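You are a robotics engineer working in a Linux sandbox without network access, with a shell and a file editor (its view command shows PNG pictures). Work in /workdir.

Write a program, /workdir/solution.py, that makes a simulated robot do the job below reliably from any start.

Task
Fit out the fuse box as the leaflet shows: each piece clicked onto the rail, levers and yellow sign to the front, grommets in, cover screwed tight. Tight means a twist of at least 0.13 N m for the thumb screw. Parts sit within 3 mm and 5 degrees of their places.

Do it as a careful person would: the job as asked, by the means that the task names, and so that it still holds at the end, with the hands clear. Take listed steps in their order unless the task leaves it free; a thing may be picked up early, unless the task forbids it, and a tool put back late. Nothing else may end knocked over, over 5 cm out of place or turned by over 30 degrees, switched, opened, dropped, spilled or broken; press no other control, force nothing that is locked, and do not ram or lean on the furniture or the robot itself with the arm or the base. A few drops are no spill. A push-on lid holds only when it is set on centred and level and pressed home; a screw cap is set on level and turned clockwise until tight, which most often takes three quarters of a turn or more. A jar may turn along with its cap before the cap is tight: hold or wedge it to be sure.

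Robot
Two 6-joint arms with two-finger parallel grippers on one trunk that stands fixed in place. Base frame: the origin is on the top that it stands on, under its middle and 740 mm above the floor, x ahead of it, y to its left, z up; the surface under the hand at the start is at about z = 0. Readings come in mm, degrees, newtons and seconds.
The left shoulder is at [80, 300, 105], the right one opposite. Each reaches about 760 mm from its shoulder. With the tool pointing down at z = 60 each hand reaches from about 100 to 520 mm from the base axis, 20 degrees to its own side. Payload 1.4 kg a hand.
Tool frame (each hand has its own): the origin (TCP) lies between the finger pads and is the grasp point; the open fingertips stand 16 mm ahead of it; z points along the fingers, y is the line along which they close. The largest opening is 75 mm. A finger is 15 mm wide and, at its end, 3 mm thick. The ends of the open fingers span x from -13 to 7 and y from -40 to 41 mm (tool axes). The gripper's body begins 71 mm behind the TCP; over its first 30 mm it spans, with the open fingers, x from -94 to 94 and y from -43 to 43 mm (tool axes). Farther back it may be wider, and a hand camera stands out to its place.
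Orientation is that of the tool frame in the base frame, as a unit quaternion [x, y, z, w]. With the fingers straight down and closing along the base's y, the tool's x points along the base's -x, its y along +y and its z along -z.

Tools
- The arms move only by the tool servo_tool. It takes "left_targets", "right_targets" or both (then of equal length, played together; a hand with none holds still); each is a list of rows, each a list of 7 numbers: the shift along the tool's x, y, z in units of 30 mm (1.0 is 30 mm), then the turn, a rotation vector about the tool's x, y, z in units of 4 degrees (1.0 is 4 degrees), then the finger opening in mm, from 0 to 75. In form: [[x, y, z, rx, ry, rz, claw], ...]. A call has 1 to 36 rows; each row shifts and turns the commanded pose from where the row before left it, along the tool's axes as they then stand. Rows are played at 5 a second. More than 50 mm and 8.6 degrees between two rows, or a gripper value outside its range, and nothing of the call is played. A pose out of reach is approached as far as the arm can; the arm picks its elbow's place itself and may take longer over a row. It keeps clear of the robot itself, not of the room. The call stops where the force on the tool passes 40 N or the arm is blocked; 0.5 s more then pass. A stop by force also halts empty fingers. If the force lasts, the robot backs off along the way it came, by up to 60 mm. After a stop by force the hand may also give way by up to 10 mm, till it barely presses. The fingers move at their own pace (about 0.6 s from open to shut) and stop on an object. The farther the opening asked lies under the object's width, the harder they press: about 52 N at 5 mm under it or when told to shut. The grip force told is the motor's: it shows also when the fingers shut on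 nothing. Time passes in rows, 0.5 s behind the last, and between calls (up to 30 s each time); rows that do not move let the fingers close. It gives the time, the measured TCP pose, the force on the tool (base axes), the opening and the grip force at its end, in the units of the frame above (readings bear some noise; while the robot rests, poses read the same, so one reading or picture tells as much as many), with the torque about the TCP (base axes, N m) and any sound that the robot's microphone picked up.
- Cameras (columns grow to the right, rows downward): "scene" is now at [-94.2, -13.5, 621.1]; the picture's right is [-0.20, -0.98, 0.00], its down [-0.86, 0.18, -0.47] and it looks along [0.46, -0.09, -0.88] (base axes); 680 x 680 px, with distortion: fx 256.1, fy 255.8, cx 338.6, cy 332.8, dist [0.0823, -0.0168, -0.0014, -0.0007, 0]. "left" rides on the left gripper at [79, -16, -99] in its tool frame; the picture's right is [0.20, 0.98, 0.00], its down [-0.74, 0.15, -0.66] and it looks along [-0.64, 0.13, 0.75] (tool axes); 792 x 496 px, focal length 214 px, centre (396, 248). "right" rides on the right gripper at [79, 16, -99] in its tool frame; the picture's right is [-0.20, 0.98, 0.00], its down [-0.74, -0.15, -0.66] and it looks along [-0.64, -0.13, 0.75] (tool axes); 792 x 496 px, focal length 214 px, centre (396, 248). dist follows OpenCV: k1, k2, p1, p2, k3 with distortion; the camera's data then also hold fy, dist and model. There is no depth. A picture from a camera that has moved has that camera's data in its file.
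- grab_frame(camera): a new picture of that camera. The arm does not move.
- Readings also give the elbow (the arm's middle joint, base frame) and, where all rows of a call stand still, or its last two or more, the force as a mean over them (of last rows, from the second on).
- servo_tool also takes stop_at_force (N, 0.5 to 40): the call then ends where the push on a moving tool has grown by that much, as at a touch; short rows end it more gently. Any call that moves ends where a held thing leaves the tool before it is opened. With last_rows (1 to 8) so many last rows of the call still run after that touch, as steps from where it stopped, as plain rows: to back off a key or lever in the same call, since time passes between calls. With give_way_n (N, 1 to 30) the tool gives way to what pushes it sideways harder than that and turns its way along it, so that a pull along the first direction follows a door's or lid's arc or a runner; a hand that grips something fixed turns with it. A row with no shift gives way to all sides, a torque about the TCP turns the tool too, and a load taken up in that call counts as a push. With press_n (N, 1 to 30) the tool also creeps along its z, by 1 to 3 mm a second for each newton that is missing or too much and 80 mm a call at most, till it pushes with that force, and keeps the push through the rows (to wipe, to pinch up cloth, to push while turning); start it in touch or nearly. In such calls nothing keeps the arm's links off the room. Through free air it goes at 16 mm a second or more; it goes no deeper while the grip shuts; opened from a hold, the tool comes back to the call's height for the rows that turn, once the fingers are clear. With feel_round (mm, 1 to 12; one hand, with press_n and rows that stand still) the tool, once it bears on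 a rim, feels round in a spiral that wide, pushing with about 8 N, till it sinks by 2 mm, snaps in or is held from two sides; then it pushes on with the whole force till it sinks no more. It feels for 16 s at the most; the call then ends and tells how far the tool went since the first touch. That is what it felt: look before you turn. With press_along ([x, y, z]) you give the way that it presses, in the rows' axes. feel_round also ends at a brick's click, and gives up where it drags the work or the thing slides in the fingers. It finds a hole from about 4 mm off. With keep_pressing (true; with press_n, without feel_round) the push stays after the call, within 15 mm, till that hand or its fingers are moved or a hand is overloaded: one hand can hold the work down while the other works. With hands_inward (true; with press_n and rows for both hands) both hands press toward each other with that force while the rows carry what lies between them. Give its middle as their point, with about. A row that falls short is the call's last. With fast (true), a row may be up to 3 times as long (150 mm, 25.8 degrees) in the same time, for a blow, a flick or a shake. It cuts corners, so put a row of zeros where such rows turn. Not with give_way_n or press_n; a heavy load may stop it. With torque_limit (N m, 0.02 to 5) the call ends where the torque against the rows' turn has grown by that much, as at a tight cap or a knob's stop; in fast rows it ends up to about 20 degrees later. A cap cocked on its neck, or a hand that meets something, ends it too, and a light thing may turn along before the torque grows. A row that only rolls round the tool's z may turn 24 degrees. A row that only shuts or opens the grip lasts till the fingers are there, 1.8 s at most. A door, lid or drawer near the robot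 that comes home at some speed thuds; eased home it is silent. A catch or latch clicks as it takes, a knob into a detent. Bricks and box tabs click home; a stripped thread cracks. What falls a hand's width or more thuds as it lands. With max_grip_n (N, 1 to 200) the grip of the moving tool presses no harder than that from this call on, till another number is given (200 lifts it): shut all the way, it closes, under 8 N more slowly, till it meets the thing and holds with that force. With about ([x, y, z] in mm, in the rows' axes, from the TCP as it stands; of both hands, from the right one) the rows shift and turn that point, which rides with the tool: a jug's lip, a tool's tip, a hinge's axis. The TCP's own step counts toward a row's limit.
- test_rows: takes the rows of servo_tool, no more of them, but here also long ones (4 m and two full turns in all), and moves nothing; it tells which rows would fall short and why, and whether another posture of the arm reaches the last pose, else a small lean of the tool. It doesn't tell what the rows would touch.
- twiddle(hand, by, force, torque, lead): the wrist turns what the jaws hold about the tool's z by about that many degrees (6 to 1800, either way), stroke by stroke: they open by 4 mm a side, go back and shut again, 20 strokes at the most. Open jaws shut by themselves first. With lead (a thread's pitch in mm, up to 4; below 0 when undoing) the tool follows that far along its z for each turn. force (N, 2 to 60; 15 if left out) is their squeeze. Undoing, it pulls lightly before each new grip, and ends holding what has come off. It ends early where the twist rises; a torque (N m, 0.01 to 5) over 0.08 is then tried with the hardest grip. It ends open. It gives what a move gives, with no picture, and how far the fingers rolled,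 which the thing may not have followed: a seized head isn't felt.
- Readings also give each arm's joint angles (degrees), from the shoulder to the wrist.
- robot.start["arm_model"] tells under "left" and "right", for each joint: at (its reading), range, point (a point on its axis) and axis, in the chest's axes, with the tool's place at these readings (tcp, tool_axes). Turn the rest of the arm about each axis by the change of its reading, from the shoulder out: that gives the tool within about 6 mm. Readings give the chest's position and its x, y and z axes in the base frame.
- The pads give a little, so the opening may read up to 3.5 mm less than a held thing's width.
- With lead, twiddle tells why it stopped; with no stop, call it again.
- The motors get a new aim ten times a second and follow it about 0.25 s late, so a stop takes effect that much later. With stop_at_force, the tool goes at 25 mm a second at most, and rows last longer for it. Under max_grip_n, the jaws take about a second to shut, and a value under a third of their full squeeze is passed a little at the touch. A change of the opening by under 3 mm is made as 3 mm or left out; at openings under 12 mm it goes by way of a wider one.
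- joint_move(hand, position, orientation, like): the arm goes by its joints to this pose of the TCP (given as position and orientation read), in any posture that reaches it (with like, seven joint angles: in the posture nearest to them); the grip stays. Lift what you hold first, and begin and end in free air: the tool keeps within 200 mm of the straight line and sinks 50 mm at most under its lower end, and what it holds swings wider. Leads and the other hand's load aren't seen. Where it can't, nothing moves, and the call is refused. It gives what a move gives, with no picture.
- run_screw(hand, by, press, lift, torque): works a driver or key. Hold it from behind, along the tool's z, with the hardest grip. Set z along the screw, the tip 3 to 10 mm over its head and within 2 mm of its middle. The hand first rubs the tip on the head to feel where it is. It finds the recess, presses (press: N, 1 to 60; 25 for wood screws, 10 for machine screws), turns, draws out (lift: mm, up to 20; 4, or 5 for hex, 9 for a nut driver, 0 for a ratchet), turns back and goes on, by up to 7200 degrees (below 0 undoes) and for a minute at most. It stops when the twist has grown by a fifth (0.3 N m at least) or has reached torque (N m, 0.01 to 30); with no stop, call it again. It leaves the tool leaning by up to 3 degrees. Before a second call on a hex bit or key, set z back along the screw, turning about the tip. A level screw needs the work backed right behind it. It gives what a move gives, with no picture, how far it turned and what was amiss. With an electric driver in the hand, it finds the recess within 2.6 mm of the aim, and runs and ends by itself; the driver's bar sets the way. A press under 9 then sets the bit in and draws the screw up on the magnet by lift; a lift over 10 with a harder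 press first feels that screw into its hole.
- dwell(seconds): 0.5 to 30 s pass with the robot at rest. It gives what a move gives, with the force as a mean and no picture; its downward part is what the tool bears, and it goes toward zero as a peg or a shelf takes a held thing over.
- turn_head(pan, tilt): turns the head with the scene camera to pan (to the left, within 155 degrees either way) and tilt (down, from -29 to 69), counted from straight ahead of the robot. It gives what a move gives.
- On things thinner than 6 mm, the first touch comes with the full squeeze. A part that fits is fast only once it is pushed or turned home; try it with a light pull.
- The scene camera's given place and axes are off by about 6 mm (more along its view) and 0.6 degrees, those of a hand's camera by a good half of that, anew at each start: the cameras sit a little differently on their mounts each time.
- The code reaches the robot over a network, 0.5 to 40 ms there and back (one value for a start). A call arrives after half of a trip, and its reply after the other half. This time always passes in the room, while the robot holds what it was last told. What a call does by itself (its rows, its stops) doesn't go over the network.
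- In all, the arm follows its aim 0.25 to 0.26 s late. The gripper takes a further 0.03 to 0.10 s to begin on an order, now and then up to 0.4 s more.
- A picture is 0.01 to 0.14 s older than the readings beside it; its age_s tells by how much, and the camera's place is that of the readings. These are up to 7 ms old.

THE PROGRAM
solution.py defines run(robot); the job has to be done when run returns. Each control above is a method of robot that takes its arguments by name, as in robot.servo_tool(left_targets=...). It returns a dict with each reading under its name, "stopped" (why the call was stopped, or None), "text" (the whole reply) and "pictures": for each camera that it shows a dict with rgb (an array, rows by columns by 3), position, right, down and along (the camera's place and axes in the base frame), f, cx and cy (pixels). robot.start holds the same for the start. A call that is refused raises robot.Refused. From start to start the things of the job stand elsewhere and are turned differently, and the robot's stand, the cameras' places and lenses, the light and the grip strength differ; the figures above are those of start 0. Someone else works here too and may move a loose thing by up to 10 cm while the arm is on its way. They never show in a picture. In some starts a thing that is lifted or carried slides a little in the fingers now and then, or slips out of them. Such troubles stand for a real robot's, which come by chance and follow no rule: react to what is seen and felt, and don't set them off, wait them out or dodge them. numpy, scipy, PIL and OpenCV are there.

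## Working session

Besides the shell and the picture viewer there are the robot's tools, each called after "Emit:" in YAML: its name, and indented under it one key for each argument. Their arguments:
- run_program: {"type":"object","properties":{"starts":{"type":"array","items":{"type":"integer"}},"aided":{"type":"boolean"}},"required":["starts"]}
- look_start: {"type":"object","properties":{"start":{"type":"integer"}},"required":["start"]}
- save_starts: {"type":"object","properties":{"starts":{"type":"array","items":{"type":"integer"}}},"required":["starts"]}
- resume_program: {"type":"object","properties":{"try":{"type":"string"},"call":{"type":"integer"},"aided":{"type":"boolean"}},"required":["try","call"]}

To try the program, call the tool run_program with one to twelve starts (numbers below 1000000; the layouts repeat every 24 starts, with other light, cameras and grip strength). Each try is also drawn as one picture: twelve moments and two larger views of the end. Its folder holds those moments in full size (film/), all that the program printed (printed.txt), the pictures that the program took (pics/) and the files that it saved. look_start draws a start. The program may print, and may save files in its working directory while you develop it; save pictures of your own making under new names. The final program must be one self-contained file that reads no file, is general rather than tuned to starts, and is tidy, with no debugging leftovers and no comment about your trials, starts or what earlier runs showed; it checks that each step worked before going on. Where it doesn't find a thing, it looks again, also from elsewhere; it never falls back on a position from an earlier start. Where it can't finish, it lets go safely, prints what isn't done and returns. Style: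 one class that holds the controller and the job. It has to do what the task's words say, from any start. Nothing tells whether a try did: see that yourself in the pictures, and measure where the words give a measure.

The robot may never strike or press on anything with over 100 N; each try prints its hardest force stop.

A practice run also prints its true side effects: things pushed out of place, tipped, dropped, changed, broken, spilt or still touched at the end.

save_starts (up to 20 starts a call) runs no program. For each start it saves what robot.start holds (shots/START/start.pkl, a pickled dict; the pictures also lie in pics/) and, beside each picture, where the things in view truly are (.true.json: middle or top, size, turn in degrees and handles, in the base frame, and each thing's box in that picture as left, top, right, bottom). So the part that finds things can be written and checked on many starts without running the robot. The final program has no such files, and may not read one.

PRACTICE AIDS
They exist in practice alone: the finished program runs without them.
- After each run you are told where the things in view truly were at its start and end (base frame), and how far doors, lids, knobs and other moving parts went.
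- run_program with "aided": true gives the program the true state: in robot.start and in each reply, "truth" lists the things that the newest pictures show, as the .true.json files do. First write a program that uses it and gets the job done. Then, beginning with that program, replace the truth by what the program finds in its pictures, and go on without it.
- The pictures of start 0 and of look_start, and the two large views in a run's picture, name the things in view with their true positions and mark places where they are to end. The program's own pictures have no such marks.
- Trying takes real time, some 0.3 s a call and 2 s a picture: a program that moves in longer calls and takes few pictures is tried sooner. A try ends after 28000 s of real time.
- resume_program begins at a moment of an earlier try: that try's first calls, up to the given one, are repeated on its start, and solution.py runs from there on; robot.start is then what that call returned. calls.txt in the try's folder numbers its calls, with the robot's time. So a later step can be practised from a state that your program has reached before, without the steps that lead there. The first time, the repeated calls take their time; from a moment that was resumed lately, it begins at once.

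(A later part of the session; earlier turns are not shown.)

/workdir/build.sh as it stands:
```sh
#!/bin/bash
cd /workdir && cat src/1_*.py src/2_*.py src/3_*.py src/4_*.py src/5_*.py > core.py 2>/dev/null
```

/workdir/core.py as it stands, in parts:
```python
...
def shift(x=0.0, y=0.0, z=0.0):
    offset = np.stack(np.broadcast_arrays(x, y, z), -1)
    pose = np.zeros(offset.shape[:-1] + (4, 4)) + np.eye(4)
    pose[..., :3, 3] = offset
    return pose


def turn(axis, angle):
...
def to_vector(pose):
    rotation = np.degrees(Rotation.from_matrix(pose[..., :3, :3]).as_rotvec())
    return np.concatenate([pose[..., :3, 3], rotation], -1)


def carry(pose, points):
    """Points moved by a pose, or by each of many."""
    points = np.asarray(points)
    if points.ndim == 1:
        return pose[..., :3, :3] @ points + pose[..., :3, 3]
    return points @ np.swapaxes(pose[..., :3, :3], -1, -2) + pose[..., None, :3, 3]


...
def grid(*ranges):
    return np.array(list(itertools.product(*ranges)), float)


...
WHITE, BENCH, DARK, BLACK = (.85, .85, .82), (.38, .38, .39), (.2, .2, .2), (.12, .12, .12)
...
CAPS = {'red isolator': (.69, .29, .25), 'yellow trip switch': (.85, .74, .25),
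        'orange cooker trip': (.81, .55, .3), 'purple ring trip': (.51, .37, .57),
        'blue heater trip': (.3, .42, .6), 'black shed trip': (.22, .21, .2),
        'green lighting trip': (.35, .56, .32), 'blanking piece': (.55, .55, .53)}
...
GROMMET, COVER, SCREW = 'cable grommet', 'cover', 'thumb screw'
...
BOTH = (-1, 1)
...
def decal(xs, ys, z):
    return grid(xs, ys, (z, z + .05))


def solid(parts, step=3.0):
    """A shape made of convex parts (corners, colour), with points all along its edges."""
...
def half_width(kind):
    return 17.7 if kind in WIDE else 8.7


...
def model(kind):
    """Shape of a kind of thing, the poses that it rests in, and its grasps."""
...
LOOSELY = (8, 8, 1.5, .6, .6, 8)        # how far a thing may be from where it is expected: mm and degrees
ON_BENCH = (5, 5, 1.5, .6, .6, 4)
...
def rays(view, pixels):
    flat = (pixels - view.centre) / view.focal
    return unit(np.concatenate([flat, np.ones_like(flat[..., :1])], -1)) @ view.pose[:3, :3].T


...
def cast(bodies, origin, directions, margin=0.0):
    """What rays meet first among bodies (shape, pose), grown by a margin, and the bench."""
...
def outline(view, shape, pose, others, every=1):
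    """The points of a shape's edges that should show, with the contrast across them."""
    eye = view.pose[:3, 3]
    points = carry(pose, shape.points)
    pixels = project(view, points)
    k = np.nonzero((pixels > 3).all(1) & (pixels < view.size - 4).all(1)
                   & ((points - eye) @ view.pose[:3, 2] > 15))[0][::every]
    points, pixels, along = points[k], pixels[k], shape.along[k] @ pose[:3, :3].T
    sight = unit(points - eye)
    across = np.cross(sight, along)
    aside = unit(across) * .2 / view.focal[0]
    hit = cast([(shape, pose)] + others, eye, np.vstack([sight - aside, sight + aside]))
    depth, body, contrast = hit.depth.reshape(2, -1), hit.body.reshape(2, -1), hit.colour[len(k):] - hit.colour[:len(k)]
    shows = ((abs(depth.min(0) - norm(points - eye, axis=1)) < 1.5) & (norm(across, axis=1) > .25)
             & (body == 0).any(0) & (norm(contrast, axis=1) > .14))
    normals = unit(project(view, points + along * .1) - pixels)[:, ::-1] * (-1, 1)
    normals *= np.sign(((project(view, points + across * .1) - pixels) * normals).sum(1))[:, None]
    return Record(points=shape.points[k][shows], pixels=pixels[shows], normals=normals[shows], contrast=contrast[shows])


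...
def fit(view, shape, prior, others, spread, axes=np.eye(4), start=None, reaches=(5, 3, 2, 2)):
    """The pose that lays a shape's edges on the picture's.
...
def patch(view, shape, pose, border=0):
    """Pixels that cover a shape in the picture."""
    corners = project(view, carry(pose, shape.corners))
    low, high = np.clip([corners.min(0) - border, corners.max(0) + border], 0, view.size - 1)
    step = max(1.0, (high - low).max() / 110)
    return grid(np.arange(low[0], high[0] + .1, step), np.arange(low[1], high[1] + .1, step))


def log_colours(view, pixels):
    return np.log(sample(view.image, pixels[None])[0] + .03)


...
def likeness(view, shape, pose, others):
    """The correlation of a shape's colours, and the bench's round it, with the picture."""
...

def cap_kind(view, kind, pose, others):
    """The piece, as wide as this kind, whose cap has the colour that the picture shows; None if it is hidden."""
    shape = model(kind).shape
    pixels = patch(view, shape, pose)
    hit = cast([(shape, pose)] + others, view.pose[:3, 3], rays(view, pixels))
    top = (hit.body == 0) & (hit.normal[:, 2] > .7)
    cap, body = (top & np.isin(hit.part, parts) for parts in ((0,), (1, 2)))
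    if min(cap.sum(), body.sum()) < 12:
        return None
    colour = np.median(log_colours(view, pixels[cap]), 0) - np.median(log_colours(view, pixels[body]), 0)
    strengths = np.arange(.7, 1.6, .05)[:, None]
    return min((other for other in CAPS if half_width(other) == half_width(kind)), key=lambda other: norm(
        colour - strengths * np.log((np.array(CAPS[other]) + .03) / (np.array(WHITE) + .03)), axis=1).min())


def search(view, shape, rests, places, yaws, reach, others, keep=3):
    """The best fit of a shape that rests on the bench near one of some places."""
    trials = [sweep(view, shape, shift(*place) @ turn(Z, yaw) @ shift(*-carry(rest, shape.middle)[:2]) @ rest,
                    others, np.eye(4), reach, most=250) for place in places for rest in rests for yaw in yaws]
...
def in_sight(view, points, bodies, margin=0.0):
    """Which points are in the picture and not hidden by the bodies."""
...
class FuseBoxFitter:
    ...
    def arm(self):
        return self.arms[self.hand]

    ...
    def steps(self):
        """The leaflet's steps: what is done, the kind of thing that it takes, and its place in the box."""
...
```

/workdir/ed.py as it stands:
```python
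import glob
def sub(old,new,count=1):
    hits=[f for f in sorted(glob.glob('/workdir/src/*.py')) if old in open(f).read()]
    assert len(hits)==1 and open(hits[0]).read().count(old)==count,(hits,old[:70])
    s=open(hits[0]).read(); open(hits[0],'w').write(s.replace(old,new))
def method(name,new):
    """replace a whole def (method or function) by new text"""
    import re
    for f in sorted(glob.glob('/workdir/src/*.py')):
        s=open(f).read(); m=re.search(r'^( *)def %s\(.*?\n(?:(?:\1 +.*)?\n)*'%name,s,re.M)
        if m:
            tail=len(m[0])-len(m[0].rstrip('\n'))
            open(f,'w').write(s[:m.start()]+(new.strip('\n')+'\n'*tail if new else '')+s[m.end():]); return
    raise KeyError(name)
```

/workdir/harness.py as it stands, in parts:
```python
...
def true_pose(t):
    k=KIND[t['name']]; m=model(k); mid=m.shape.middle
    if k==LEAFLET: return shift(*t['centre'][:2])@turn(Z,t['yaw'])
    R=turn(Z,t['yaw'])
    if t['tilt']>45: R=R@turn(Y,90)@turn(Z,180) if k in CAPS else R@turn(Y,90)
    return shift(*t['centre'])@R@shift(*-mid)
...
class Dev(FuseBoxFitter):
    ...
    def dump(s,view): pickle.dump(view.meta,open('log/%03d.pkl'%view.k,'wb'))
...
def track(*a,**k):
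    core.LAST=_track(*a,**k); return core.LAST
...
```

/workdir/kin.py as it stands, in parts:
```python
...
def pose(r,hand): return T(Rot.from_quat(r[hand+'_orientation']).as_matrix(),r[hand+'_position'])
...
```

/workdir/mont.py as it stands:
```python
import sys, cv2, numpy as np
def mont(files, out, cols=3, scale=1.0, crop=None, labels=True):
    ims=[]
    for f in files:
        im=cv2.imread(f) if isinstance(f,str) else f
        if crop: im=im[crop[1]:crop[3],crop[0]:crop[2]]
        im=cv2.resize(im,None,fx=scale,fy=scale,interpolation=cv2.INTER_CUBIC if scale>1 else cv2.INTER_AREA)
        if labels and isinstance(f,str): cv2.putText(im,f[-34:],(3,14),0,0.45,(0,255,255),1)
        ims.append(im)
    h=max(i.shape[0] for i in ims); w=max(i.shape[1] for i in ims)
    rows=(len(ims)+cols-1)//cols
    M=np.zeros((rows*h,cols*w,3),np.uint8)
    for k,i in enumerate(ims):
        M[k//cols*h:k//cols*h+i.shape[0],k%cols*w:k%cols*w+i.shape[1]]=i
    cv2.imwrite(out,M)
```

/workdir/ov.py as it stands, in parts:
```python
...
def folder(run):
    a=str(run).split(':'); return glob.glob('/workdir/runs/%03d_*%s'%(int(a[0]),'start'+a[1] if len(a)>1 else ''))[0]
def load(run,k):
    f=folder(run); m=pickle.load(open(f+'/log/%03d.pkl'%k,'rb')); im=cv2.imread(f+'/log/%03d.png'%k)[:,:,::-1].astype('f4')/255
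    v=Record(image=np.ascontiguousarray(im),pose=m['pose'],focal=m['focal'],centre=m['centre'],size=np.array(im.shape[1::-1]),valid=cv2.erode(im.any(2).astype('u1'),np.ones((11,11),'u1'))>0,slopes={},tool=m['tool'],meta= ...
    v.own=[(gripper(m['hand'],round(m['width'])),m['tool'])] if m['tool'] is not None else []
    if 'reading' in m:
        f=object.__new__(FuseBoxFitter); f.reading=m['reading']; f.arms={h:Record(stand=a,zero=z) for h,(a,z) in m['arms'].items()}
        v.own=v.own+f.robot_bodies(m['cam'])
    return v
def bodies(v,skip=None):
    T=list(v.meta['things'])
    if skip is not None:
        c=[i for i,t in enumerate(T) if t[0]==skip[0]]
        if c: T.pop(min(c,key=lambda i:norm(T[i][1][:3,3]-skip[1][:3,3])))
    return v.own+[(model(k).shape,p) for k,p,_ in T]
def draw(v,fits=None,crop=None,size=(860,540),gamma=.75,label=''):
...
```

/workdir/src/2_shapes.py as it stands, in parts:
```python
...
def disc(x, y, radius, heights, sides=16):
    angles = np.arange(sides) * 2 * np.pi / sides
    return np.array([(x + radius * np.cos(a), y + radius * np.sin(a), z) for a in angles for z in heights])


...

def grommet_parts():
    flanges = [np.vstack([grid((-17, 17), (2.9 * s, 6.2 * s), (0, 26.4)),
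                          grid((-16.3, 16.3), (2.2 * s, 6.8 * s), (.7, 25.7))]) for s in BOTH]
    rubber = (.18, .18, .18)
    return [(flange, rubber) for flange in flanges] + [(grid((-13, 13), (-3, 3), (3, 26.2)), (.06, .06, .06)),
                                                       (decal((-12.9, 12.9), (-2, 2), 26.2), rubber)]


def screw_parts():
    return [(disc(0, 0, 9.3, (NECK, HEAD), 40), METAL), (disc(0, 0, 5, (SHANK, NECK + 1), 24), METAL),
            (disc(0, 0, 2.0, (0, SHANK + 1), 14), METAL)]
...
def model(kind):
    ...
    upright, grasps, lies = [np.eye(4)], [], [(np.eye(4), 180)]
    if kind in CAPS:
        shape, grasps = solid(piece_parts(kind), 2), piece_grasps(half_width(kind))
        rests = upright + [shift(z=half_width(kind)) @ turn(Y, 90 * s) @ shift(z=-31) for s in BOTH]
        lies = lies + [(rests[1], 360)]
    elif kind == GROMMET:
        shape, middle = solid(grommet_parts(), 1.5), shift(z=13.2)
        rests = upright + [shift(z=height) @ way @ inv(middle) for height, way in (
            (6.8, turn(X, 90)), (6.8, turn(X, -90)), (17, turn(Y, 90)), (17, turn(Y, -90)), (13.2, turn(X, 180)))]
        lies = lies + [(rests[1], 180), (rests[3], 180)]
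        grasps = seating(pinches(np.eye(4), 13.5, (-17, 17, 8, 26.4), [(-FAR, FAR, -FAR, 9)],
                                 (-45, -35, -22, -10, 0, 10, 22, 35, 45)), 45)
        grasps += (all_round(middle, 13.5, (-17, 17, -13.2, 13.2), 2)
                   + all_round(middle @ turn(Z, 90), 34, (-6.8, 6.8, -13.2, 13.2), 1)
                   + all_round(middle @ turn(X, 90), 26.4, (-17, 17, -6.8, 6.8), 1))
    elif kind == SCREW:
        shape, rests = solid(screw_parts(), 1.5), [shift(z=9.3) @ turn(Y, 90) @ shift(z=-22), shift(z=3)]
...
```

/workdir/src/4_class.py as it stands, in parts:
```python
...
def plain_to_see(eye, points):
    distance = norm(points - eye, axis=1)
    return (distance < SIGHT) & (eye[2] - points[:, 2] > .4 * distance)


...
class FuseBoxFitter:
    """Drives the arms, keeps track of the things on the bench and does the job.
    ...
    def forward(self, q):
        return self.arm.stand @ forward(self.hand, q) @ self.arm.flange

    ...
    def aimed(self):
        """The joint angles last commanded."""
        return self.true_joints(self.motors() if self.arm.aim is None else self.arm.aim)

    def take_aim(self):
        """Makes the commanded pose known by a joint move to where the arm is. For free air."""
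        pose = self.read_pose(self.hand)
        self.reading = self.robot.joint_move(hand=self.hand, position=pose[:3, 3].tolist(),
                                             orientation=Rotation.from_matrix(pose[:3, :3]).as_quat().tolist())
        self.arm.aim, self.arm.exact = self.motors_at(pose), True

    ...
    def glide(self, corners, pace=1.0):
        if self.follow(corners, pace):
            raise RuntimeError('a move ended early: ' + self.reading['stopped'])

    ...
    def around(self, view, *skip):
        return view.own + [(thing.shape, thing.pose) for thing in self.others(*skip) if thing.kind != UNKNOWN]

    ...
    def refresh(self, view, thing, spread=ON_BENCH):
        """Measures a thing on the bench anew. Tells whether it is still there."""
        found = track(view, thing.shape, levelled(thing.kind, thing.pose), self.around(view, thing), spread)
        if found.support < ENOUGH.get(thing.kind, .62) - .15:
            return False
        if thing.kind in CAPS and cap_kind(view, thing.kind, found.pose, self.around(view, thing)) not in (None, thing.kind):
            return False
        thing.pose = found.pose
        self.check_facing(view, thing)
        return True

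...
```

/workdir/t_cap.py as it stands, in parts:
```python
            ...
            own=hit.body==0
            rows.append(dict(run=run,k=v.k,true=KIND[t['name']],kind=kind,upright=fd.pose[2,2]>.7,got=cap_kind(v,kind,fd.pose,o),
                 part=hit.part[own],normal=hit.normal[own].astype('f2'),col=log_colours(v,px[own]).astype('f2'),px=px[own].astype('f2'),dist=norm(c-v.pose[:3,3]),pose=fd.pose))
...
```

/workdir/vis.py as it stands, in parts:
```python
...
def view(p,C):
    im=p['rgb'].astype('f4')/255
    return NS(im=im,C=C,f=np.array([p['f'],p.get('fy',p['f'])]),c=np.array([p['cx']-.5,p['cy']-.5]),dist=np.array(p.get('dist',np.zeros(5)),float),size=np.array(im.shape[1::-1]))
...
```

```bash
cd /workdir && cat > e1.py <<'E'
from ed import *
method('cap_kind','''
def cap_kind(view, kind, pose, others):
    """The piece, as wide as this kind, whose cap has the colour that the picture shows; None if it is hidden."""
    shape = model(kind).shape
    pixels = patch(view, shape, pose)
    hit = cast([(shape, pose)] + others, view.pose[:3, 3], rays(view, pixels))
    kinds = [other for other in CAPS if half_width(other) == half_width(kind)]
    tints = np.log((np.array([CAPS[other] for other in kinds]) + .03) / (np.array(WHITE) + .03))
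    strengths, costs = np.arange(.6, 1.6, .05)[:, None, None], []
    for face in abs(hit.normal @ pose[:3, :3]).T > .9:
        cap, body = (pixels[face & (hit.body == 0) & np.isin(hit.part, parts)] for parts in ((0,), (1, 2)))
        count = min(len(cap), len(body))
        if count >= 12:
            miss = np.median(log_colours(view, cap), 0) - np.median(log_colours(view, body), 0) - strengths * tints
            miss -= .7 * miss.mean(2, keepdims=True)
            costs.append(count * (norm(miss, axis=2) + .1 * np.maximum(.9 - strengths[..., 0], 0)).min(0))
    return kinds[np.argmin(sum(costs))] if costs else None
''')
sub('''        if thing.kind in CAPS and cap_kind(view, thing.kind, found.pose, self.around(view, thing)) not in (None, thing.kind):
            return False
''','')
E
python e1.py; ./build.sh; grep -n -i "gromm\|cabl\|Trying\|RECOVER" runs/035_start10/log.txt | cut -c1-190 | head -60
```

```text
13:43 t85 #19 id [ 41.2 536.2] 431 -> purple ring trip | purp 0.76/202/0.83/1.0 cabl 0.43/43/0.33/0.5
16:43 t85 #19 id [306.1 556.2] 202 -> red isolator | red  0.96/114/0.89/1.0 oran 0.58/56/0.58/1.0 cabl 0.79/26/0.33/0.3
20:43 t85 #19 id [153.9 790.4] 57 -> blanking piece | red  0.62/129/0.71/1.0 blan 0.93/191/0.85/0.8 cabl 0.42/72/0.43/0.8
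22:45 t110 #20 id [ 366.9 -169.8] 135 -> None | cabl 0.43/121/0.82/1.0
27:47 t126 #21 id [ 261.1 -162.5] 113 -> None | cabl 0.49/95/0.68/1.0
33:49 t139 #22 id [ 258.6 -164.1] 62 -> None | cabl 0.41/63/0.58/1.0 cabl 0.55/44/0.83/1.0
34:49 t139 #22 id [ 362.8 -166.4] 55 -> None | cabl 0.55/53/0.78/1.0
41:55 t170 #25 id [ 254.1 -154.5] 37 -> cable grommet | cabl 0.64/32/0.76/1.0
44:60 t200 #27 id [ 166.4 -104.9] 87 -> None | cabl 0.50/94/0.49/0.8 thum 0.46/22/0.50/0.4 scre 0.55/89/0.47/1.0 scre 0.57/106/0.62/1.0 scre 0.57/117/0.67/1.0
46:60 t200 #27 id [ 166.3 -150.6] 13 -> None | cabl 0.49/92/0.49/0.4 thum 0.46/22/0.50/0.4 scre 0.55/88/0.47/1.0 scre 0.57/105/0.62/1.0 scre 0.56/114/0.67/1.0
52:62 t210 #28 id [415.6 438.5] 14 -> None | cabl 0.50/77/0.24/0.6 thum 0.44/14/0.86/0.6
54:64 t232 #29 id [ 174.3 -103.1] 105 -> None | cabl 0.49/79/0.33/0.8 cabl 0.47/45/0.24/0.9
55:64 t232 #29 id [ 174.4 -149.8] 22 -> thumb screw | cabl 0.49/79/0.33/0.6 thum 0.53/25/0.54/0.6 scre 0.50/50/0.33/0.9 scre 0.45/63/0.50/1.0
64:73 t268 #33 see cable grommet False 0.23 moved [ 0.  0.  0. -0. -0. -0.] facing 0.0 TRUE [257.0, -163.0, 13.0] y-82 t0 err [ 8.1  0.4 -6.2]
66:73 t268 #33 id [ 257.6 -167.1] 183 -> cable grommet | cabl 0.69/127/0.79/1.0
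69:75 t280 #34 see cable grommet True 0.55 moved [-0.4 -0.6  0.6 -0.2  0.3  1. ] facing 0.0 TRUE [257.0, -163.0, 13.0] y-82 t0 err [ 1.8 -0.5 -0.7]
73:77 t291 #35 see cable grommet True 0.47 moved [ 2.4 -1.3  0.5  0.  -0.2 -1.2] facing 0.0 TRUE [257.0, -163.0, 13.0] y-82 t0 err [ 2.8  2.1 -0.2]
78:77 t291 #35 id [ 122.8 -378.5] 25 -> None | cabl 0.53/30/0.59/0.5
79:77 t291 #35 id [ 371.8 -181.1] 23 -> None | cabl 0.48/100/0.83/1.0 cabl 0.57/77/0.76/1.0 cabl 0.52/65/0.79/1.0 thum 0.66/13/0.00/0.0
83:79 t303 #36 id [ 191.4 -142.3] 14 -> None | cabl 0.40/17/0.46/0.4
88:85 t325 #39 id [273.3  93.3] 12 -> None | cabl 0.54/50/0.19/0.7
90:87 t336 #40 see cable grommet True 0.51 moved [ 0.1 -1.1  0.3  0.1 -0.   0.9] facing 0.0 TRUE [257.0, -163.0, 13.0] y-82 t0 err [3.9 2.3 0.1]
109:  map cable gr err [3.9 2.3 0.1] [98.  -0.1 -0.1] | y-82 t0 f0.0
119:  missing {'cable grommet'} bench 0.0 [ 645 1020  145  445] 2
121:89 t341 plan cable grommet left cost 3.3 lean 22 w 13.5 final 0.6s
122:91 t347 #42 see cable grommet False 0.42 moved [-0.  0.  0.  0.  0. -0.] facing 0.0 TRUE [257.0, -163.0, 13.0] y-82 t0 err [3.9 2.3 0.2]
123:Trying again: the cable grommet is not where it was.
124:91 t347 RECOVER cable grommet held False w 33.7 tool [ 259.3 -143.6   65.3]
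127:95 t352 #44 id [ 261.8 -164.9] 150 -> None | cabl 0.48/92/0.81/1.0
128:95 t352 #44 id [ 368.1 -166.2] 111 -> None | cabl 0.52/141/0.86/1.0 cabl 0.44/73/0.63/0.9 cabl 0.46/113/0.76/1.0
131:97 t360 #45 id [ 256.3 -164.3] 206 -> None | cabl 0.51/133/0.76/1.0 cabl 0.50/118/0.70/1.0
132:97 t360 #45 id [ 364.  -167.4] 94 -> None | cabl 0.44/112/0.79/1.0
137:99 t370 #46 id [ 366.  -167.6] 223 -> None | cabl 0.46/125/0.84/1.0
144:101 t382 #47 id [ 369.1 -164.8] 110 -> None | cabl 0.43/112/0.86/1.0 cabl 0.46/68/0.61/1.0
146:101 t382 #47 id [ 194.1 -139.4] 14 -> None | cabl 0.55/44/0.71/0.2 thum 0.46/15/0.17/0.0
149:103 t394 #48 id [ 254.6 -162.6] 184 -> None | cabl 0.44/113/0.73/1.0
150:103 t394 #48 id [ 361.3 -164.8] 176 -> None | cabl 0.41/93/0.66/1.0
151:103 t394 #48 id [ 203.9 -140.4] 12 -> None | cabl 0.46/53/0.57/0.4
154:105 t403 #49 id [ 258.8 -160.5] 104 -> None | cabl 0.44/87/0.65/1.0 cabl 0.45/35/0.73/1.0 cabl 0.44/75/0.62/1.0
155:105 t403 #49 id [ 364.6 -169.6] 92 -> None | cabl 0.55/65/0.86/1.0 cabl 0.50/36/0.79/1.0
156:105 t403 #49 id [ 197.4 -139.6] 17 -> None | cabl 0.46/33/0.63/0.9
160:107 t415 #50 id [ 261.5 -164. ] 138 -> None | cabl 0.61/102/0.67/1.0 cabl 0.47/50/0.76/1.0 cabl 0.53/63/0.56/0.9
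161:107 t415 #50 id [ 368.1 -166.8] 37 -> None | cabl 0.70/11/0.11/0.0 cabl 0.47/39/0.82/1.0
164:109 t424 #51 id [ 257.8 -164.6] 201 -> None | cabl 0.49/94/0.67/1.0
165:109 t424 #51 id [ 366.3 -178.9] 130 -> None | cabl 0.58/61/0.87/1.0 cabl 0.54/36/0.84/1.0
168:111 t435 #52 id [ 260.1 -156.9] 212 -> cable grommet | cabl 0.69/71/0.54/1.0 cabl 0.47/26/0.68/1.0 thum 0.47/20/0.13/0.4
173:119 t461 #56 id [ 42.5 -82.1] 12 -> None | cabl 0.50/32/0.49/0.7 cabl 0.47/22/0.66/0.7
176:121 t476 #57 see cable grommet False 0.38 moved [0. 0. 0. 0. 0. 0.] facing 0.0 TRUE [257.0, -163.0, 13.0] y-82 t0 err [ 5.   1.4 -0.2]
177:121 t476 #57 id [ 258.  -158.9] 61 -> cable grommet | cabl 0.41/92/0.78/1.0 cabl 0.51/75/0.65/1.0 cabl 0.63/63/0.69/1.0
178:121 t476 #57 id [ 364.6 -165.6] 48 -> None | cabl 0.43/100/0.85/1.0 cabl 0.51/85/0.58/1.0
184:127 t498 #60 see cable grommet False 0.19 moved [ 0.  0. -0.  0.  0. -0.] facing 0.0 TRUE [257.0, -163.0, 13.0] y-82 t0 err [ 8.  11.2  4.3]
185:127 t498 #60 id [ 257.9 -165.2] 35 -> None | cabl 0.48/31/0.77/1.0
189:129 t505 #61 id [ 364.2 -165.4] 89 -> None | cabl 0.44/93/0.78/1.0
194:131 t514 #62 id [ 259.2 -159.5] 63 -> None | cabl 0.44/85/0.82/1.0 cabl 0.48/60/0.64/1.0
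195:131 t514 #62 id [ 356.5 -149.7] 41 -> None | cabl 0.54/134/0.82/0.9 cabl 0.46/70/0.71/0.9 cabl 0.45/51/0.71/0.9
196:133 t521 #63 id [ 261.  -162.7] 249 -> None | cabl 0.46/95/0.86/1.0 cabl 0.54/58/0.68/1.0 cabl 0.51/80/0.63/0.9
197:133 t521 #63 id [ 367.1 -165.3] 127 -> None | cabl 0.44/92/0.88/1.0 cabl 0.59/101/0.76/1.0 cabl 0.47/55/0.57/0.8
201:135 t528 #64 id [ 257.7 -158.6] 47 -> None | cabl 0.47/121/0.83/1.0
202:135 t528 #64 id [ 174.1 -141.8] 15 -> None | cabl 0.47/18/0.28/0.7 thum 0.43/23/0.23/0.4 scre 0.42/38/-0.09/0.5 scre 0.57/53/0.25/0.5
203:135 t528 #64 id [ 117.5 -359.2] 12 -> None | cabl 0.64/28/0.54/0.0 cabl 0.61/34/0.48/1.0 cabl 0.51/42/0.59/0.0 scre 0.42/22/0.52/0.8 scre 0.42/21/0.47/0.7
```

```bash
cd /workdir && cat > t_g.py <<'E'
from harness import *
from ov import load,draw,bodies
from mont import mont
ims=[]
for run,k,xy in [('35:10',k,(257,-163)) for k in (20,33,42,44,45,57)]+[('35:10',k,(364,-167)) for k in (20,44)]:
    v=load(run,k); t=min([t for t in v.meta['truth'] if t['name']=='cable grommet'],key=lambda t:norm(np.array(t['centre'][:2])-xy))
    v.meta['things']=[x for x in v.meta['things'] if x[0]!=GROMMET]
    f=track(v,model(GROMMET).shape,shift(3,1)@true_pose(t),bodies(v),ON_BENCH)
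    ims.append(draw(v,[(GROMMET,f.pose)],'auto',(420,400),label='%.2f %d %.2f'%(f.support,f.count,likeness(v,model(GROMMET).shape,f.pose,bodies(v)))))
mont(ims,'v/a.png',4)
E
python t_g.py
```

```text
(no output)
```

View /workdir/v/a.png

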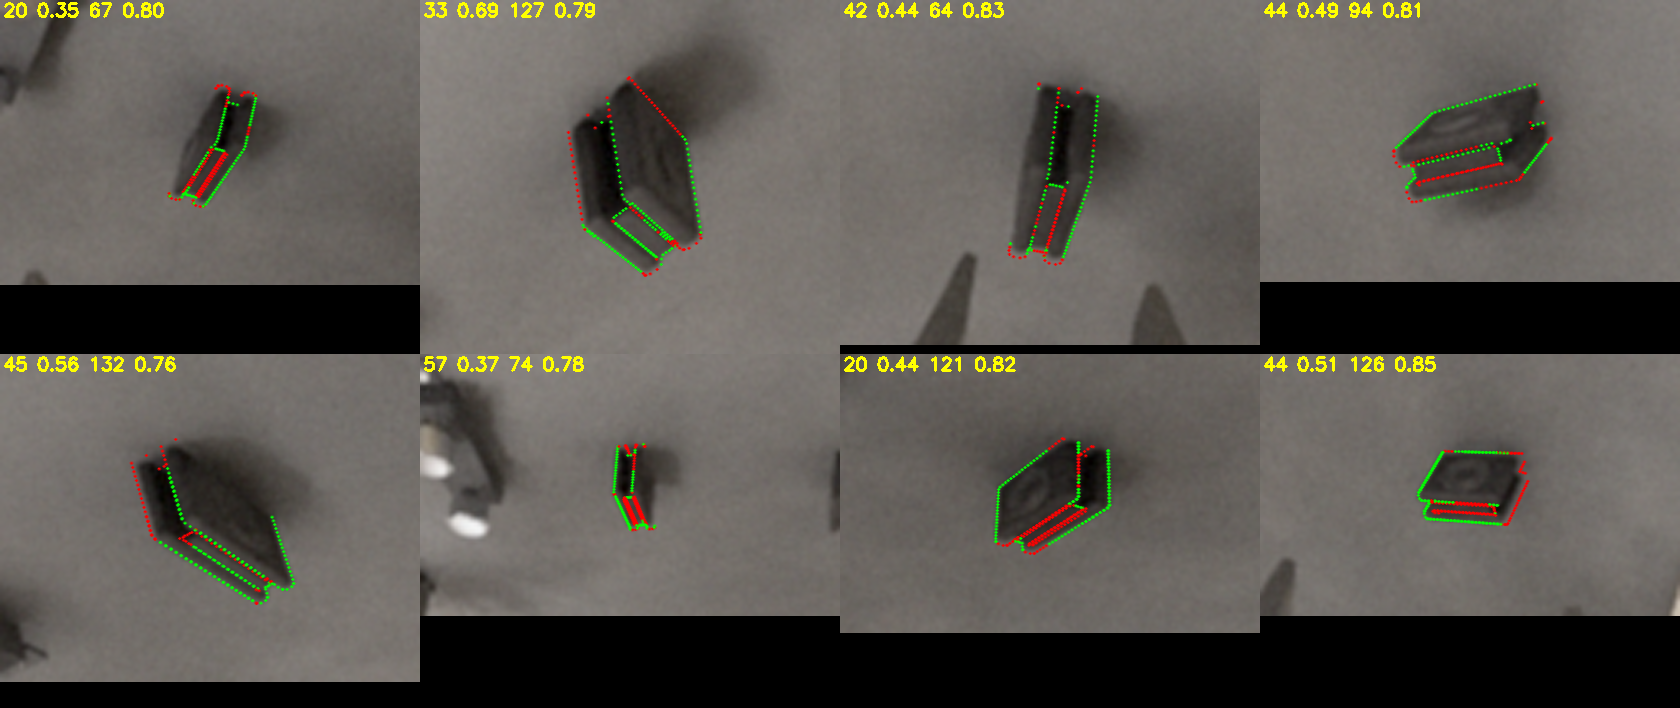

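```bash
cd /workdir && cat > t_g2.py <<'E'
# dataset of grommet views
from harness import *
from ov import load,draw,bodies,folder
D=[]
for run in ['35:%d'%n for n in (20,4,13,12,10,5,6,19,15,2)]+['34:3','34:7']:
    got=[]
    for p in sorted(glob.glob(folder(run)+'/log/*.pkl')):
        m=pickle.load(open(p,'rb'))
        if m['cam']=='scene' or not m['truth'] or m['held'] or int(p[-7:-4])<18: continue
        for t in m['truth']:
            if t['name']=='cable grommet' and t['centre'][2]<15 and t['tilt']<5 and plain_to_see(m['pose'][:3,3],np.array([t['centre']]))[0]: got.append((int(p[-7:-4]),t))
    for k,t in got[::max(1,len(got)//9)]:
        v=load(run,k); v.meta['things']=[x for x in v.meta['things'] if x[0]!=GROMMET]; o=bodies(v); sh=model(GROMMET).shape
        if in_sight(v,carry(true_pose(t),sh.corners[sh.corners[:,2]>5]),o).mean()<.95: continue
        f=track(v,sh,true_pose(t),o,LOOSELY)
        if likeness(v,sh,f.pose,o)>.5: D.append((run,k,f.pose))
pickle.dump(D,open('/tmp/grom.pkl','wb')); print(len(D))
E
python t_g2.py
cat > t_g3.py <<'E'
from harness import *
from ov import load,bodies
D=pickle.load(open('/tmp/grom.pkl','rb')); V=[]
for run,k,p in D:
    v=load(run,k); v.meta['things']=[x for x in v.meta['things'] if x[0]!=GROMMET]; V.append((v,p,v.own[:1]))
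def make(w,h,i,o,r,c,cw,top,core=.06,dec=2):
    def ring(inset,ys):
        a=np.radians([15,75] if r>.5 else [45]); pts=[]
        rr=max(r-inset,.01)
        for sx,sz in itertools.product(BOTH,BOTH):
            for t in a: pts+=[(sx*(w-inset-rr+rr*np.cos(t)/np.cos(np.radians(15))),y,h/2+sz*(h/2-inset-rr+rr*np.sin(t)/np.cos(np.radians(15)))) for y in ys]
        return np.array(pts)
    rubber=(.18,)*3
    fl=[np.vstack([ring(0,((i+c)*s,(o-c)*s)),ring(c,(i*s,o*s))]) for s in BOTH]
    return solid([(f,rubber) for f in fl]+[(grid((-cw,cw),(-3,3),(3,top)),(core,)*3),(decal((-cw+.1,cw-.1),(-dec,dec),top),rubber)],1.5)
def score(sh):
    F=[fit(v,sh,p,o,ON_BENCH,reaches=(3,2,2)) for v,p,o in V]; return np.array([(f.support,f.count) for f in F])
if __name__=='__main__':
    S=score(model(GROMMET).shape); print('now',np.percentile(S[:,0],[5,25,50,75]).round(2).tolist(),S[:,1].mean())
    P=dict(w=17,h=26.4,i=2.2,o=6.8,r=2,c=.7,cw=13,top=26.2,dec=2); steps=dict(w=.3,h=.3,i=.3,o=.25,r=1,c=.3,cw=.5,top=.5,dec=.6)
    best=score(make(**P))[:,0].mean(); print(best)
    for rnd in range(2):
        for k in P:
            for s in (1,-1):
                ok=False
                while True:
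                    Q=dict(P); Q[k]+=s*steps[k]
                    if Q['c']<.05 or Q['r']<.9: break
                    sc=score(make(**Q))[:,0].mean()
                    if sc>best+.002: best,P,ok=sc,Q,True
                    else: break
                if ok: break
        print({k:round(v,2) for k,v in P.items()},round(best,3),flush=True)
    S=score(make(**P)); print('new',np.percentile(S[:,0],[5,25,50,75]).round(2).tolist(),S[:,1].mean())
E
time python t_g3.py
```

```text
68
now [0.46, 0.55, 0.67, 0.77] 120.31702329146425
0.699575673341155
{'w': 17, 'h': 27.0, 'i': 1.9, 'o': 6.55, 'r': 3, 'c': 0.7, 'cw': 12.5, 'top': 26.2, 'dec': 2} 0.859
{'w': 16.7, 'h': 27.0, 'i': 1.9, 'o': 6.55, 'r': 3, 'c': 0.7, 'cw': 12.5, 'top': 26.2, 'dec': 2} 0.876
new [0.74, 0.8, 0.89, 0.95] 94.48186076932707
real	0m51.705s
user	0m39.855s
sys	0m0.379s
```

```bash
cd /workdir && python - <<'E'
import json
print([t for t in json.load(open('shots/0/pics/000_scene.true.json'))['things']+json.load(open('shots/1/pics/000_scene.true.json'))['things']+json.load(open('shots/1/pics/000_left.true.json'))['things'] if 'grom' in t['name']][:1])
E
cat > t_g4.py <<'E'
from t_g3 import *
from ov import draw
from mont import mont
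m=model(GROMMET); m.shape=make(w=16.7,h=26.8,i=1.9,o=6.55,r=3,c=.7,cw=12.5,top=26.2,dec=2)
ims=[]
order=np.argsort([norm(v.pose[:3,3]-p[:3,3]) for v,p,o in V])
for j in list(order[:20:3])+[order[-1]]:
    v,p,o=V[j]; f=fit(v,m.shape,p,o,ON_BENCH); ims.append(draw(v,[(GROMMET,f.pose)],'auto',(420,400),label='%.2f %d z%.1f'%(f.support,f.count,f.pose[2,3])))
mont(ims,'v/a.png',4)
E
python t_g4.py
```

```text
[{'name': 'cable grommet', 'centre': [707.0, -506.0, 13.0], 'size': [34.0, 14.0, 27.0], 'yaw': 84.0, 'tilt': 0, 'foot_top_z': [0.0, 27.0], 'box': [421, 194, 433, 204]}]
```

View /workdir/v/a.png

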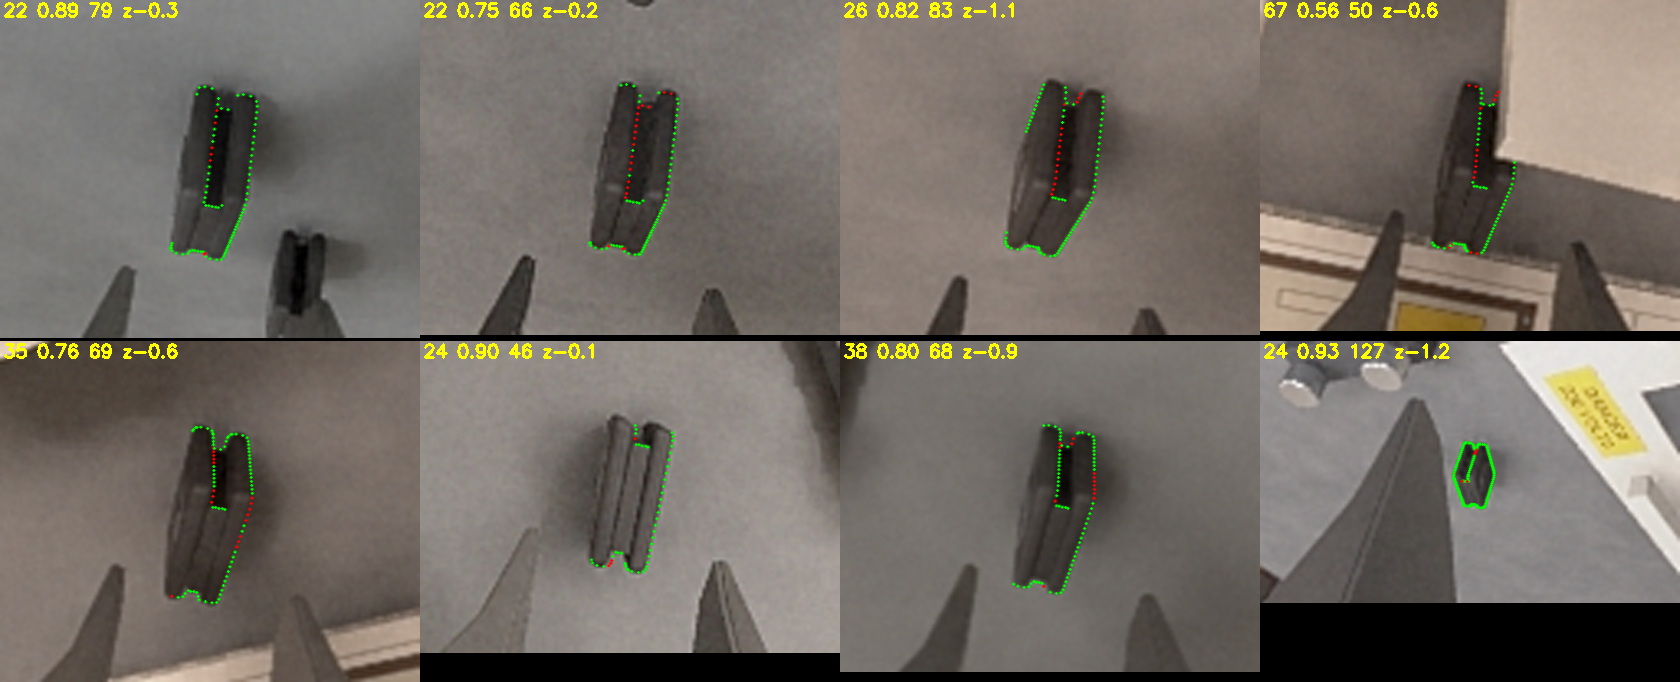

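```bash
cd /workdir && cat > e1.py <<'E'
from ed import *
sub('''((abs(depth.min(0) - norm(points - eye, axis=1)) < 1.5) & (norm(across''','''((depth.max(0) > norm(points - eye, axis=1) - 1.5) & (norm(across''')
E
python e1.py; ./build.sh; sed -i 's/P=dict(w=17,h=26.4,i=2.2,o=6.8,r=2,c=.7,cw=13,top=26.2,dec=2)/P=dict(w=16.8,h=26.8,i=1.9,o=6.55,r=3,c=.7,cw=12.5,top=26.2,dec=2)/' t_g3.py; python t_g3.py
```

```text
now [0.5, 0.61, 0.71, 0.78] 153.9985804617947
0.8871716441187175
{'w': 16.8, 'h': 26.8, 'i': 1.9, 'o': 6.55, 'r': 3, 'c': 0.7, 'cw': 12.5, 'top': 26.2, 'dec': 2} 0.887
{'w': 16.8, 'h': 26.8, 'i': 1.9, 'o': 6.55, 'r': 3, 'c': 0.7, 'cw': 12.5, 'top': 26.2, 'dec': 2} 0.887
new [0.75, 0.83, 0.9, 0.95] 132.50486085512486
```

```bash
cd /workdir && cat > e1.py <<'E'
from ed import *
method('grommet_parts','''
def grommet_parts():
    """Two flanges with rounded corners and edges, and the groove between them."""
    def rim(radius, ys):
        return np.vstack([disc(x, z, radius, ys, 8) for x, z in grid((-13.8, 13.8), (3, 23.8))])[:, (X, Z, Y)]

    rubber = (.18, .18, .18)
    return ([(np.vstack([rim(3, (2.6 * s, 5.85 * s)), rim(2.3, (1.9 * s, 6.55 * s))]), rubber) for s in BOTH]
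            + [(grid((-12.5, 12.5), (-3, 3), (3, 26.2)), (.06, .06, .06)), (decal((-12.4, 12.4), (-2, 2), 26.2), rubber)])
''')
s=open('src/2_shapes.py').read()
s=s.replace('13.2','13.4').replace('26.4','26.8').replace('(6.8, turn(X, 90)), (6.8, turn(X, -90)), (17, turn(Y, 90)), (17, turn(Y, -90))','(6.6, turn(X, 90)), (6.6, turn(X, -90)), (16.8, turn(Y, 90)), (16.8, turn(Y, -90))')
open('src/2_shapes.py','w').write(s)
E
python e1.py; ./build.sh; grep -n "13\.4\|26\.8" src/*.py | cut -c1-150; cat > t_g5.py <<'E'
from t_g3 import *
S=score(model(GROMMET).shape); print('now',np.percentile(S[:,0],[0,5,25,50,75]).round(2).tolist(),S[:,1].mean(),len(model(GROMMET).skin))
print([(d[0],d[1],round(s,2)) for d,s in zip(D,S[:,0]) if s<.72])
E
python t_g5.py
```

```text
src/2_shapes.py:269:        shape, middle = solid(grommet_parts(), 1.5), shift(z=13.4)
src/2_shapes.py:271:            (6.6, turn(X, 90)), (6.6, turn(X, -90)), (16.8, turn(Y, 90)), (16.8, turn(Y, -90)), (13.4, turn(X, 180)))]
src/2_shapes.py:273:        grasps = seating(pinches(np.eye(4), 13.5, (-17, 17, 8, 26.8), [(-FAR, FAR, -FAR, 9)],
src/2_shapes.py:275:        grasps += (all_round(middle, 13.5, (-17, 17, -13.4, 13.4), 2)
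src/2_shapes.py:276:                   + all_round(middle @ turn(Z, 90), 34, (-6.8, 6.8, -13.4, 13.4), 1)
src/2_shapes.py:277:                   + all_round(middle @ turn(X, 90), 26.8, (-17, 17, -6.8, 6.8), 1))
now [0.66, 0.75, 0.84, 0.89, 0.96] 136.29447034571447 336
[('35:20', 67, np.float64(0.66)), ('35:10', 129, np.float64(0.72)), ('35:6', 18, np.float64(0.71))]
```

```bash
cd /workdir && grep -n -i "Trying\|RECOVER\|plan \|STOP\|see " runs/035_start5/log.txt | cut -c1-170 | sed -n 1,200p | awk 'NR>8' | grep -v "see .* True" | head -70
```

```text
57:Trying again: the cable grommet is not where it was.
58:50 t130 RECOVER cable grommet held False w 34.4 tool [ 200.6 -664.6   63.7]
65:54 t135 plan cable grommet right cost 4.1 lean 35 w 13.5 final 0.1s
66:54 t135 plan cable grommet right cost 20.3 lean 50 w 34 [  75.1 -689.8    0. ] ypr[21.5  0.   0. ] 3.0s
67:54 t135 plan cable grommet right cost 4.1 lean 35 w 13.5 final 0.2s
90:89 t188 plan cable grommet right cost 20.1 lean -50 w 34 [ 110.5 -666.7    0. ] ypr[-179.9    0.     0. ] 1.3s
94:109 t219 plan cable grommet right cost 3.1 lean 0 w 13.5 final 0.1s
112:141 t261 plan red isolator right cost 32.6 lean -110 w 44.0 [ 187.7 -577.2   17.7] ypr[-172.6   90. ] 2.2s
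114:Trying again: the hand is held up.
115:144 t268 RECOVER red isolator held False w 64.3 tool [ 427.1 -391.1   54.2]
118:148 t274 plan red isolator right cost 31.6 lean -126 w 44.0 [ 177.7 -576.8   17.7] ypr[-176.3  -90. ] 2.2s
119:150 t284 #37 see red isolator False 0.83 moved [ 0. -0.  0.  0.  0. -0.] facing 0.6 TRUE [410.0, -368.0, 18.0] y-177 t90 err [ 2.7  0.9 -0.3]
120:Trying again: the red isolator is not where it was.
121:150 t284 RECOVER red isolator held False w 64.0 tool [ 426.9 -379.4   66.6]
124:154 t291 plan red isolator right cost 33.2 lean -90 w 44.0 [ 434.2 -153.8   17.7] ypr[147.9  90. ] 4.7s
131:175 t324 plan red isolator right cost 16.3 lean -50 w 45 [263.4   9.1   0. ] ypr[-43.6   0.    0. ] 2.6s
135:188 t346 #44 see green lighting trip False 0.88 moved [ 0.  0.  0.  0. -0.  0.] facing 5.4 TRUE [119.0, 9.0, 9.0] y-80 t90 err [ 3.5  1.5 -0.7]
139:196 t356 plan red isolator right cost 3.9 lean -12 w 45 final 0.1s
153:217 t389 plan yellow trip switch right cost 29.4 lean -105 w 45 [ 163.3 -546.4   17.7] ypr[-165.1   90. ] 2.2s
157:235 t419 plan yellow trip switch right cost 16.2 lean -56 w 45 [ 151.4 -612.2    0. ] ypr[-178.2    0.     0. ] 4.7s
161:254 t449 plan yellow trip switch right cost 4.0 lean -12 w 45 final 0.1s
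174:277 t487 plan orange cooker trip right cost 30.5 lean -90 w 45 [ 176.1 -122.     8.7] ypr[-179.1  -90. ] 3.3s
176:279 t494 plan orange cooker trip right cost 30.7 lean -90 w 45 [ 176.3 -128.6    8.7] ypr[-175.   90.] 4.6s
180:296 t516 plan orange cooker trip right cost 17.2 lean -56 w 45 [ 207.6 -128.6    0. ] ypr[-175.1    0.     0. ] 3.7s
181:Trying again: the hand did not arrive.
182:297 t524 RECOVER orange cooker trip held False w 64.5 tool [  98.  -140.2   70.8]
188:303 t535 plan orange cooker trip right cost 17.3 lean -56 w 45 [ 194.7 -125.7    0. ] ypr[-166.5    0.     0. ] 2.5s
189:Trying again: the hand did not arrive.
190:304 t548 RECOVER orange cooker trip held False w 65.0 tool [  94.4 -139.5   71.8]
195:310 t554 plan orange cooker trip right cost 17.3 lean -56 w 45 [177.  -65.9   0. ] ypr[-156.6    0.     0. ] 4.5s
196:Trying again: the hand did not arrive.
197:311 t561 RECOVER orange cooker trip held False w 65.0 tool [  98.4 -135.1   67.1]
203:317 t569 plan orange cooker trip right cost 17.1 lean -56 w 45 [ 180.2 -121.9    0. ] ypr[178.8   0.    0. ] 2.1s
205:Trying again: the hand is held up.
206:320 t581 RECOVER orange cooker trip held False w 65.0 tool [ 103.7 -136.5   39.6]
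215:329 t601 plan orange cooker trip right cost 17.1 lean -56 w 45 [ 186.5 -128.6    0. ] ypr[179.6   0.    0. ] 1.7s
217:Trying again: the hand is held up.
218:332 t614 RECOVER orange cooker trip held False w 65.0 tool [ 101.8 -134.2   38.9]
222:339 t629 plan orange cooker trip right cost 17.2 lean -56 w 45 [202.5 -76.5   0. ] ypr[-166.8    0.     0. ] 3.3s
223:Trying again: the hand did not arrive.
224:340 t639 RECOVER orange cooker trip held False w 65.0 tool [  89.7 -139.1   73.5]
231:346 t647 plan orange cooker trip right cost 17.6 lean -56 w 45 [228.5  14.8   0. ] ypr[-63.9   0.    0. ] 2.9s
232:Trying again: the hand did not arrive.
233:347 t656 RECOVER orange cooker trip held False w 65.0 tool [ 102.8 -149.9   72.1]
237:353 t664 plan orange cooker trip right cost 17.5 lean -50 w 45 [ 185.1 -147.5    0. ] ypr[175.3   0.    0. ] 1.7s
239:Trying again: the hand is held up.
240:Stopped: no more tries.
242:357 t675 RECOVER None held False w 65.0 tool [  89.1 -136.3   51. ]
244:359 t679 RECOVER None held False w 75.0 tool [ 213.1 -372.8  254. ]
```

```bash
cd /workdir && ls runs/035_start5 | head -30; sed -n 296,298p runs/035_start5/calls.txt | cut -c1-400; cat > t_held.py <<'E'
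from harness import *
from ov import folder
for f in sorted(glob.glob('runs/035_*')+glob.glob('runs/034_*')):
    if not os.path.exists(f+'/log.txt'): continue
    L=open(f+'/log.txt').read().split('\n')
    M={}
    for p in glob.glob(f+'/log/*.pkl'):
        m=pickle.load(open(p,'rb')); M[m['call']]=(m,p[-7:-4])
    for i,l in enumerate(L):
        if 'did not arrive' in l or 'held up' in l:
            n=int(L[i+1].split()[0]); m=M.get(n+1)
            if m: m,k=m; print(f[5:],n,'#'+k,l[14:30],L[i+1].split('RECOVER')[1][:14],'q',m['motors'],'tool',m['tool'][:3,3],'F',m['reading'][m['hand']+'_ft_force'])
            else: print(f[5:],l,L[i+1])
E
python t_held.py
```

```text
calls.txt
film
film.png
log
log.txt
pics
printed.txt
solution.py
state_s0.pkl
state_s1.pkl
state_s2.pkl
state_s3.pkl
state_stock.pkl
296 516.0 s grab_frame
297 524.4 s servo_tool
298 524.5 s grab_frame
034_start12 Trying again: the hand did not arrive. 146 t313 RECOVER red isolator held True w 44.4 tool [  3.5 452.5 498.5]
034_start12 Trying again: the hand is held up. 439 t759 RECOVER green lighting trip held True w 44.4 tool [308.  560.3  80.8]
035_start12 368 #060 the hand is held  orange cooker q [94.4 46.3 58.4 72.1  0.1 24.8] tool [ 54.4 727.9  37. ] F [-0.4, 3.4, 5.9]
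035_start12 378 #063 the hand is held  orange cooker q [92.6 31.2 83.  49.4  6.6 26.3] tool [ 50.4 725.3  38.1] F [-0.5, -0.7, 6.0]
035_start12 388 #066 the hand is held  orange cooker q [92.6 31.5 82.6 50.1  7.1 27.3] tool [ 49.8 724.3  37.9] F [0.7, -1.0, 6.6]
035_start12 Trying again: the hand is held up. 928 t1440 RECOVER thumb screw held True w 17.4 tool [248.4 436.3 117.1]
035_start12 Trying again: the hand did not arrive. 930 t1446 RECOVER thumb screw held True w 17.4 tool [285.7 705.4  88.7]
035_start12 Trying again: the hand is held up. 1172 t1875 RECOVER thumb screw held True w 17.4 tool [232.6 436.3 118.6]Traceback (most recent call last):
  File "/workdir/t_held.py", line 11, in <module>
    n=int(L[i+1].split()[0]); m=M.get(n+1)
ValueError: invalid literal for int() with base 10: 'Stopped:'
```

```bash
cd /workdir && sed -i "s/if 'did not arrive' in l or 'held up' in l:/if ('did not arrive' in l or 'held up' in l) and 'RECOVER' in L[i+1]:/" t_held.py && python t_held.py | tail -n +9 | cut -c5-190;  sed -n 288,300p runs/035_start5/calls.txt | tr '\n' ';'
```

```text
start15 170 #038 the hand is held  yellow trip s q [120.5  -9.  145.5  56.1 -29.5  56.8] tool [101.3 470.2  39.5] F [-1.2, -0.6, 2.3]
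start20 1210 #182 the hand is held  thumb screw h q [-111.1  -30.   151.6   59.    28.8  -96. ] tool [ 90.7 130.1  58.3] F [-0.5, -1.1, 0.4]
start20 While standing clear: the hand did not arrive. 1246 t1846 RECOVER None held False w 75.1 tool [192.9  71.2 232.4]
start5 144 #035 the hand is held  red isolator  q [-12.8  22.   94.   58.2 -16.3 -75.4] tool [ 427.9 -389.4   53.8] F [3.4, 4.2, 12.1]
start5 297 #060 the hand did not  orange cooker q [121.2 -15.1 142.6  67.3 -29.3  56.5] tool [ 100.3 -139.5   71.6] F [0.3, 0.1, 0.3]
start5 304 #062 the hand did not  orange cooker q [119.7 -13.7 140.2  68.8 -26.6  57. ] tool [  96.5 -138.8   72.4] F [1.4, 0.2, -0.1]
start5 311 #064 the hand did not  orange cooker q [116.1 -14.  140.4  66.6 -25.1  61.3] tool [ 100.7 -134.3   67.6] F [1.6, 0.3, 1.1]
start5 320 #067 the hand is held  orange cooker q [ 93.5 -25.2 144.7  59.8 -31.4 -90.1] tool [ 103.7 -137.    38.7] F [-0.6, -0.6, 0.5]
start5 332 #071 the hand is held  orange cooker q [ 94.2 -24.3 144.4  59.4 -31.4 -90.5] tool [ 101.9 -134.1   38. ] F [-0.5, 1.6, 1.9]
start5 340 #073 the hand did not  orange cooker q [122.  -14.1 140.4  68.6 -27.5  54. ] tool [  92.  -138.3   74. ] F [-0.3, 0.2, 0.8]
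start5 347 #075 the hand did not  orange cooker q [114.5 -16.9 140.4  70.  -23.1  58.8] tool [ 105.1 -149.1   72.6] F [0.1, 0.4, 1.4]
start5 While standing clear: the hand did not arrive. 359 t679 RECOVER None held False w 75.0 tool [ 213.1 -372.8  254. ]
288 507.4 s servo_tool;289 508.8 s servo_tool;290 508.8 s grab_frame;291 511.1 s servo_tool;292 512.3 s servo_tool;293 513.0 s servo_tool;294 514.3 s servo_tool;295 516.0 s servo_tool;296 516.0 s grab_frame;297 524.4 s servo_tool;298 524.5 s grab_frame;299 525.8 s servo_tool;300 528.0 s servo_tool;
```

```bash
cd /workdir && cat > solution.py <<'E'
import sys; sys.path.insert(0,'/workdir')
from harness import *
def run(robot):
    s=FuseBoxFitter(robot); s.hand='right'; s.take_aim()
    q0=np.array([0,-5,88,85,0,0.]); s.glide([np.r_[s.aimed()[0],q0[1:]],q0])
    rng=np.random.default_rng(1); out=[]; t0=time.time()
    for k in range(700):
        while True:
            q1=rng.uniform((-135,-45,110,-20,-70,-115),(135,45,168,86,70,115)); T=forward('right',q1)
            if T[2,3]>10 and T[2,2]<-.2: break
        mid=np.r_[q1[0],q0[1:5],q1[5]]
        path=np.vstack([np.linspace(s.arm.aim,mid,13),np.linspace(mid,q1,25)[1:]]); P=forward('right',path)
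        steps=to_vector(inv(P[:-1])@P[1:])/(30,30,30,4,4,4); op=float(rng.choice([30,65]))
        try: txt=robot.test_rows(right_targets=[[*r,op] for r in steps.tolist()])['text']
        except robot.Refused as e: txt='REF '+str(e)
        out.append((path[1:],op,txt))
        if time.time()-t0>900: break
    pickle.dump(out,open('probe.pkl','wb')); print(len(out),time.time()-t0)
E
```

```text
(no output)
```

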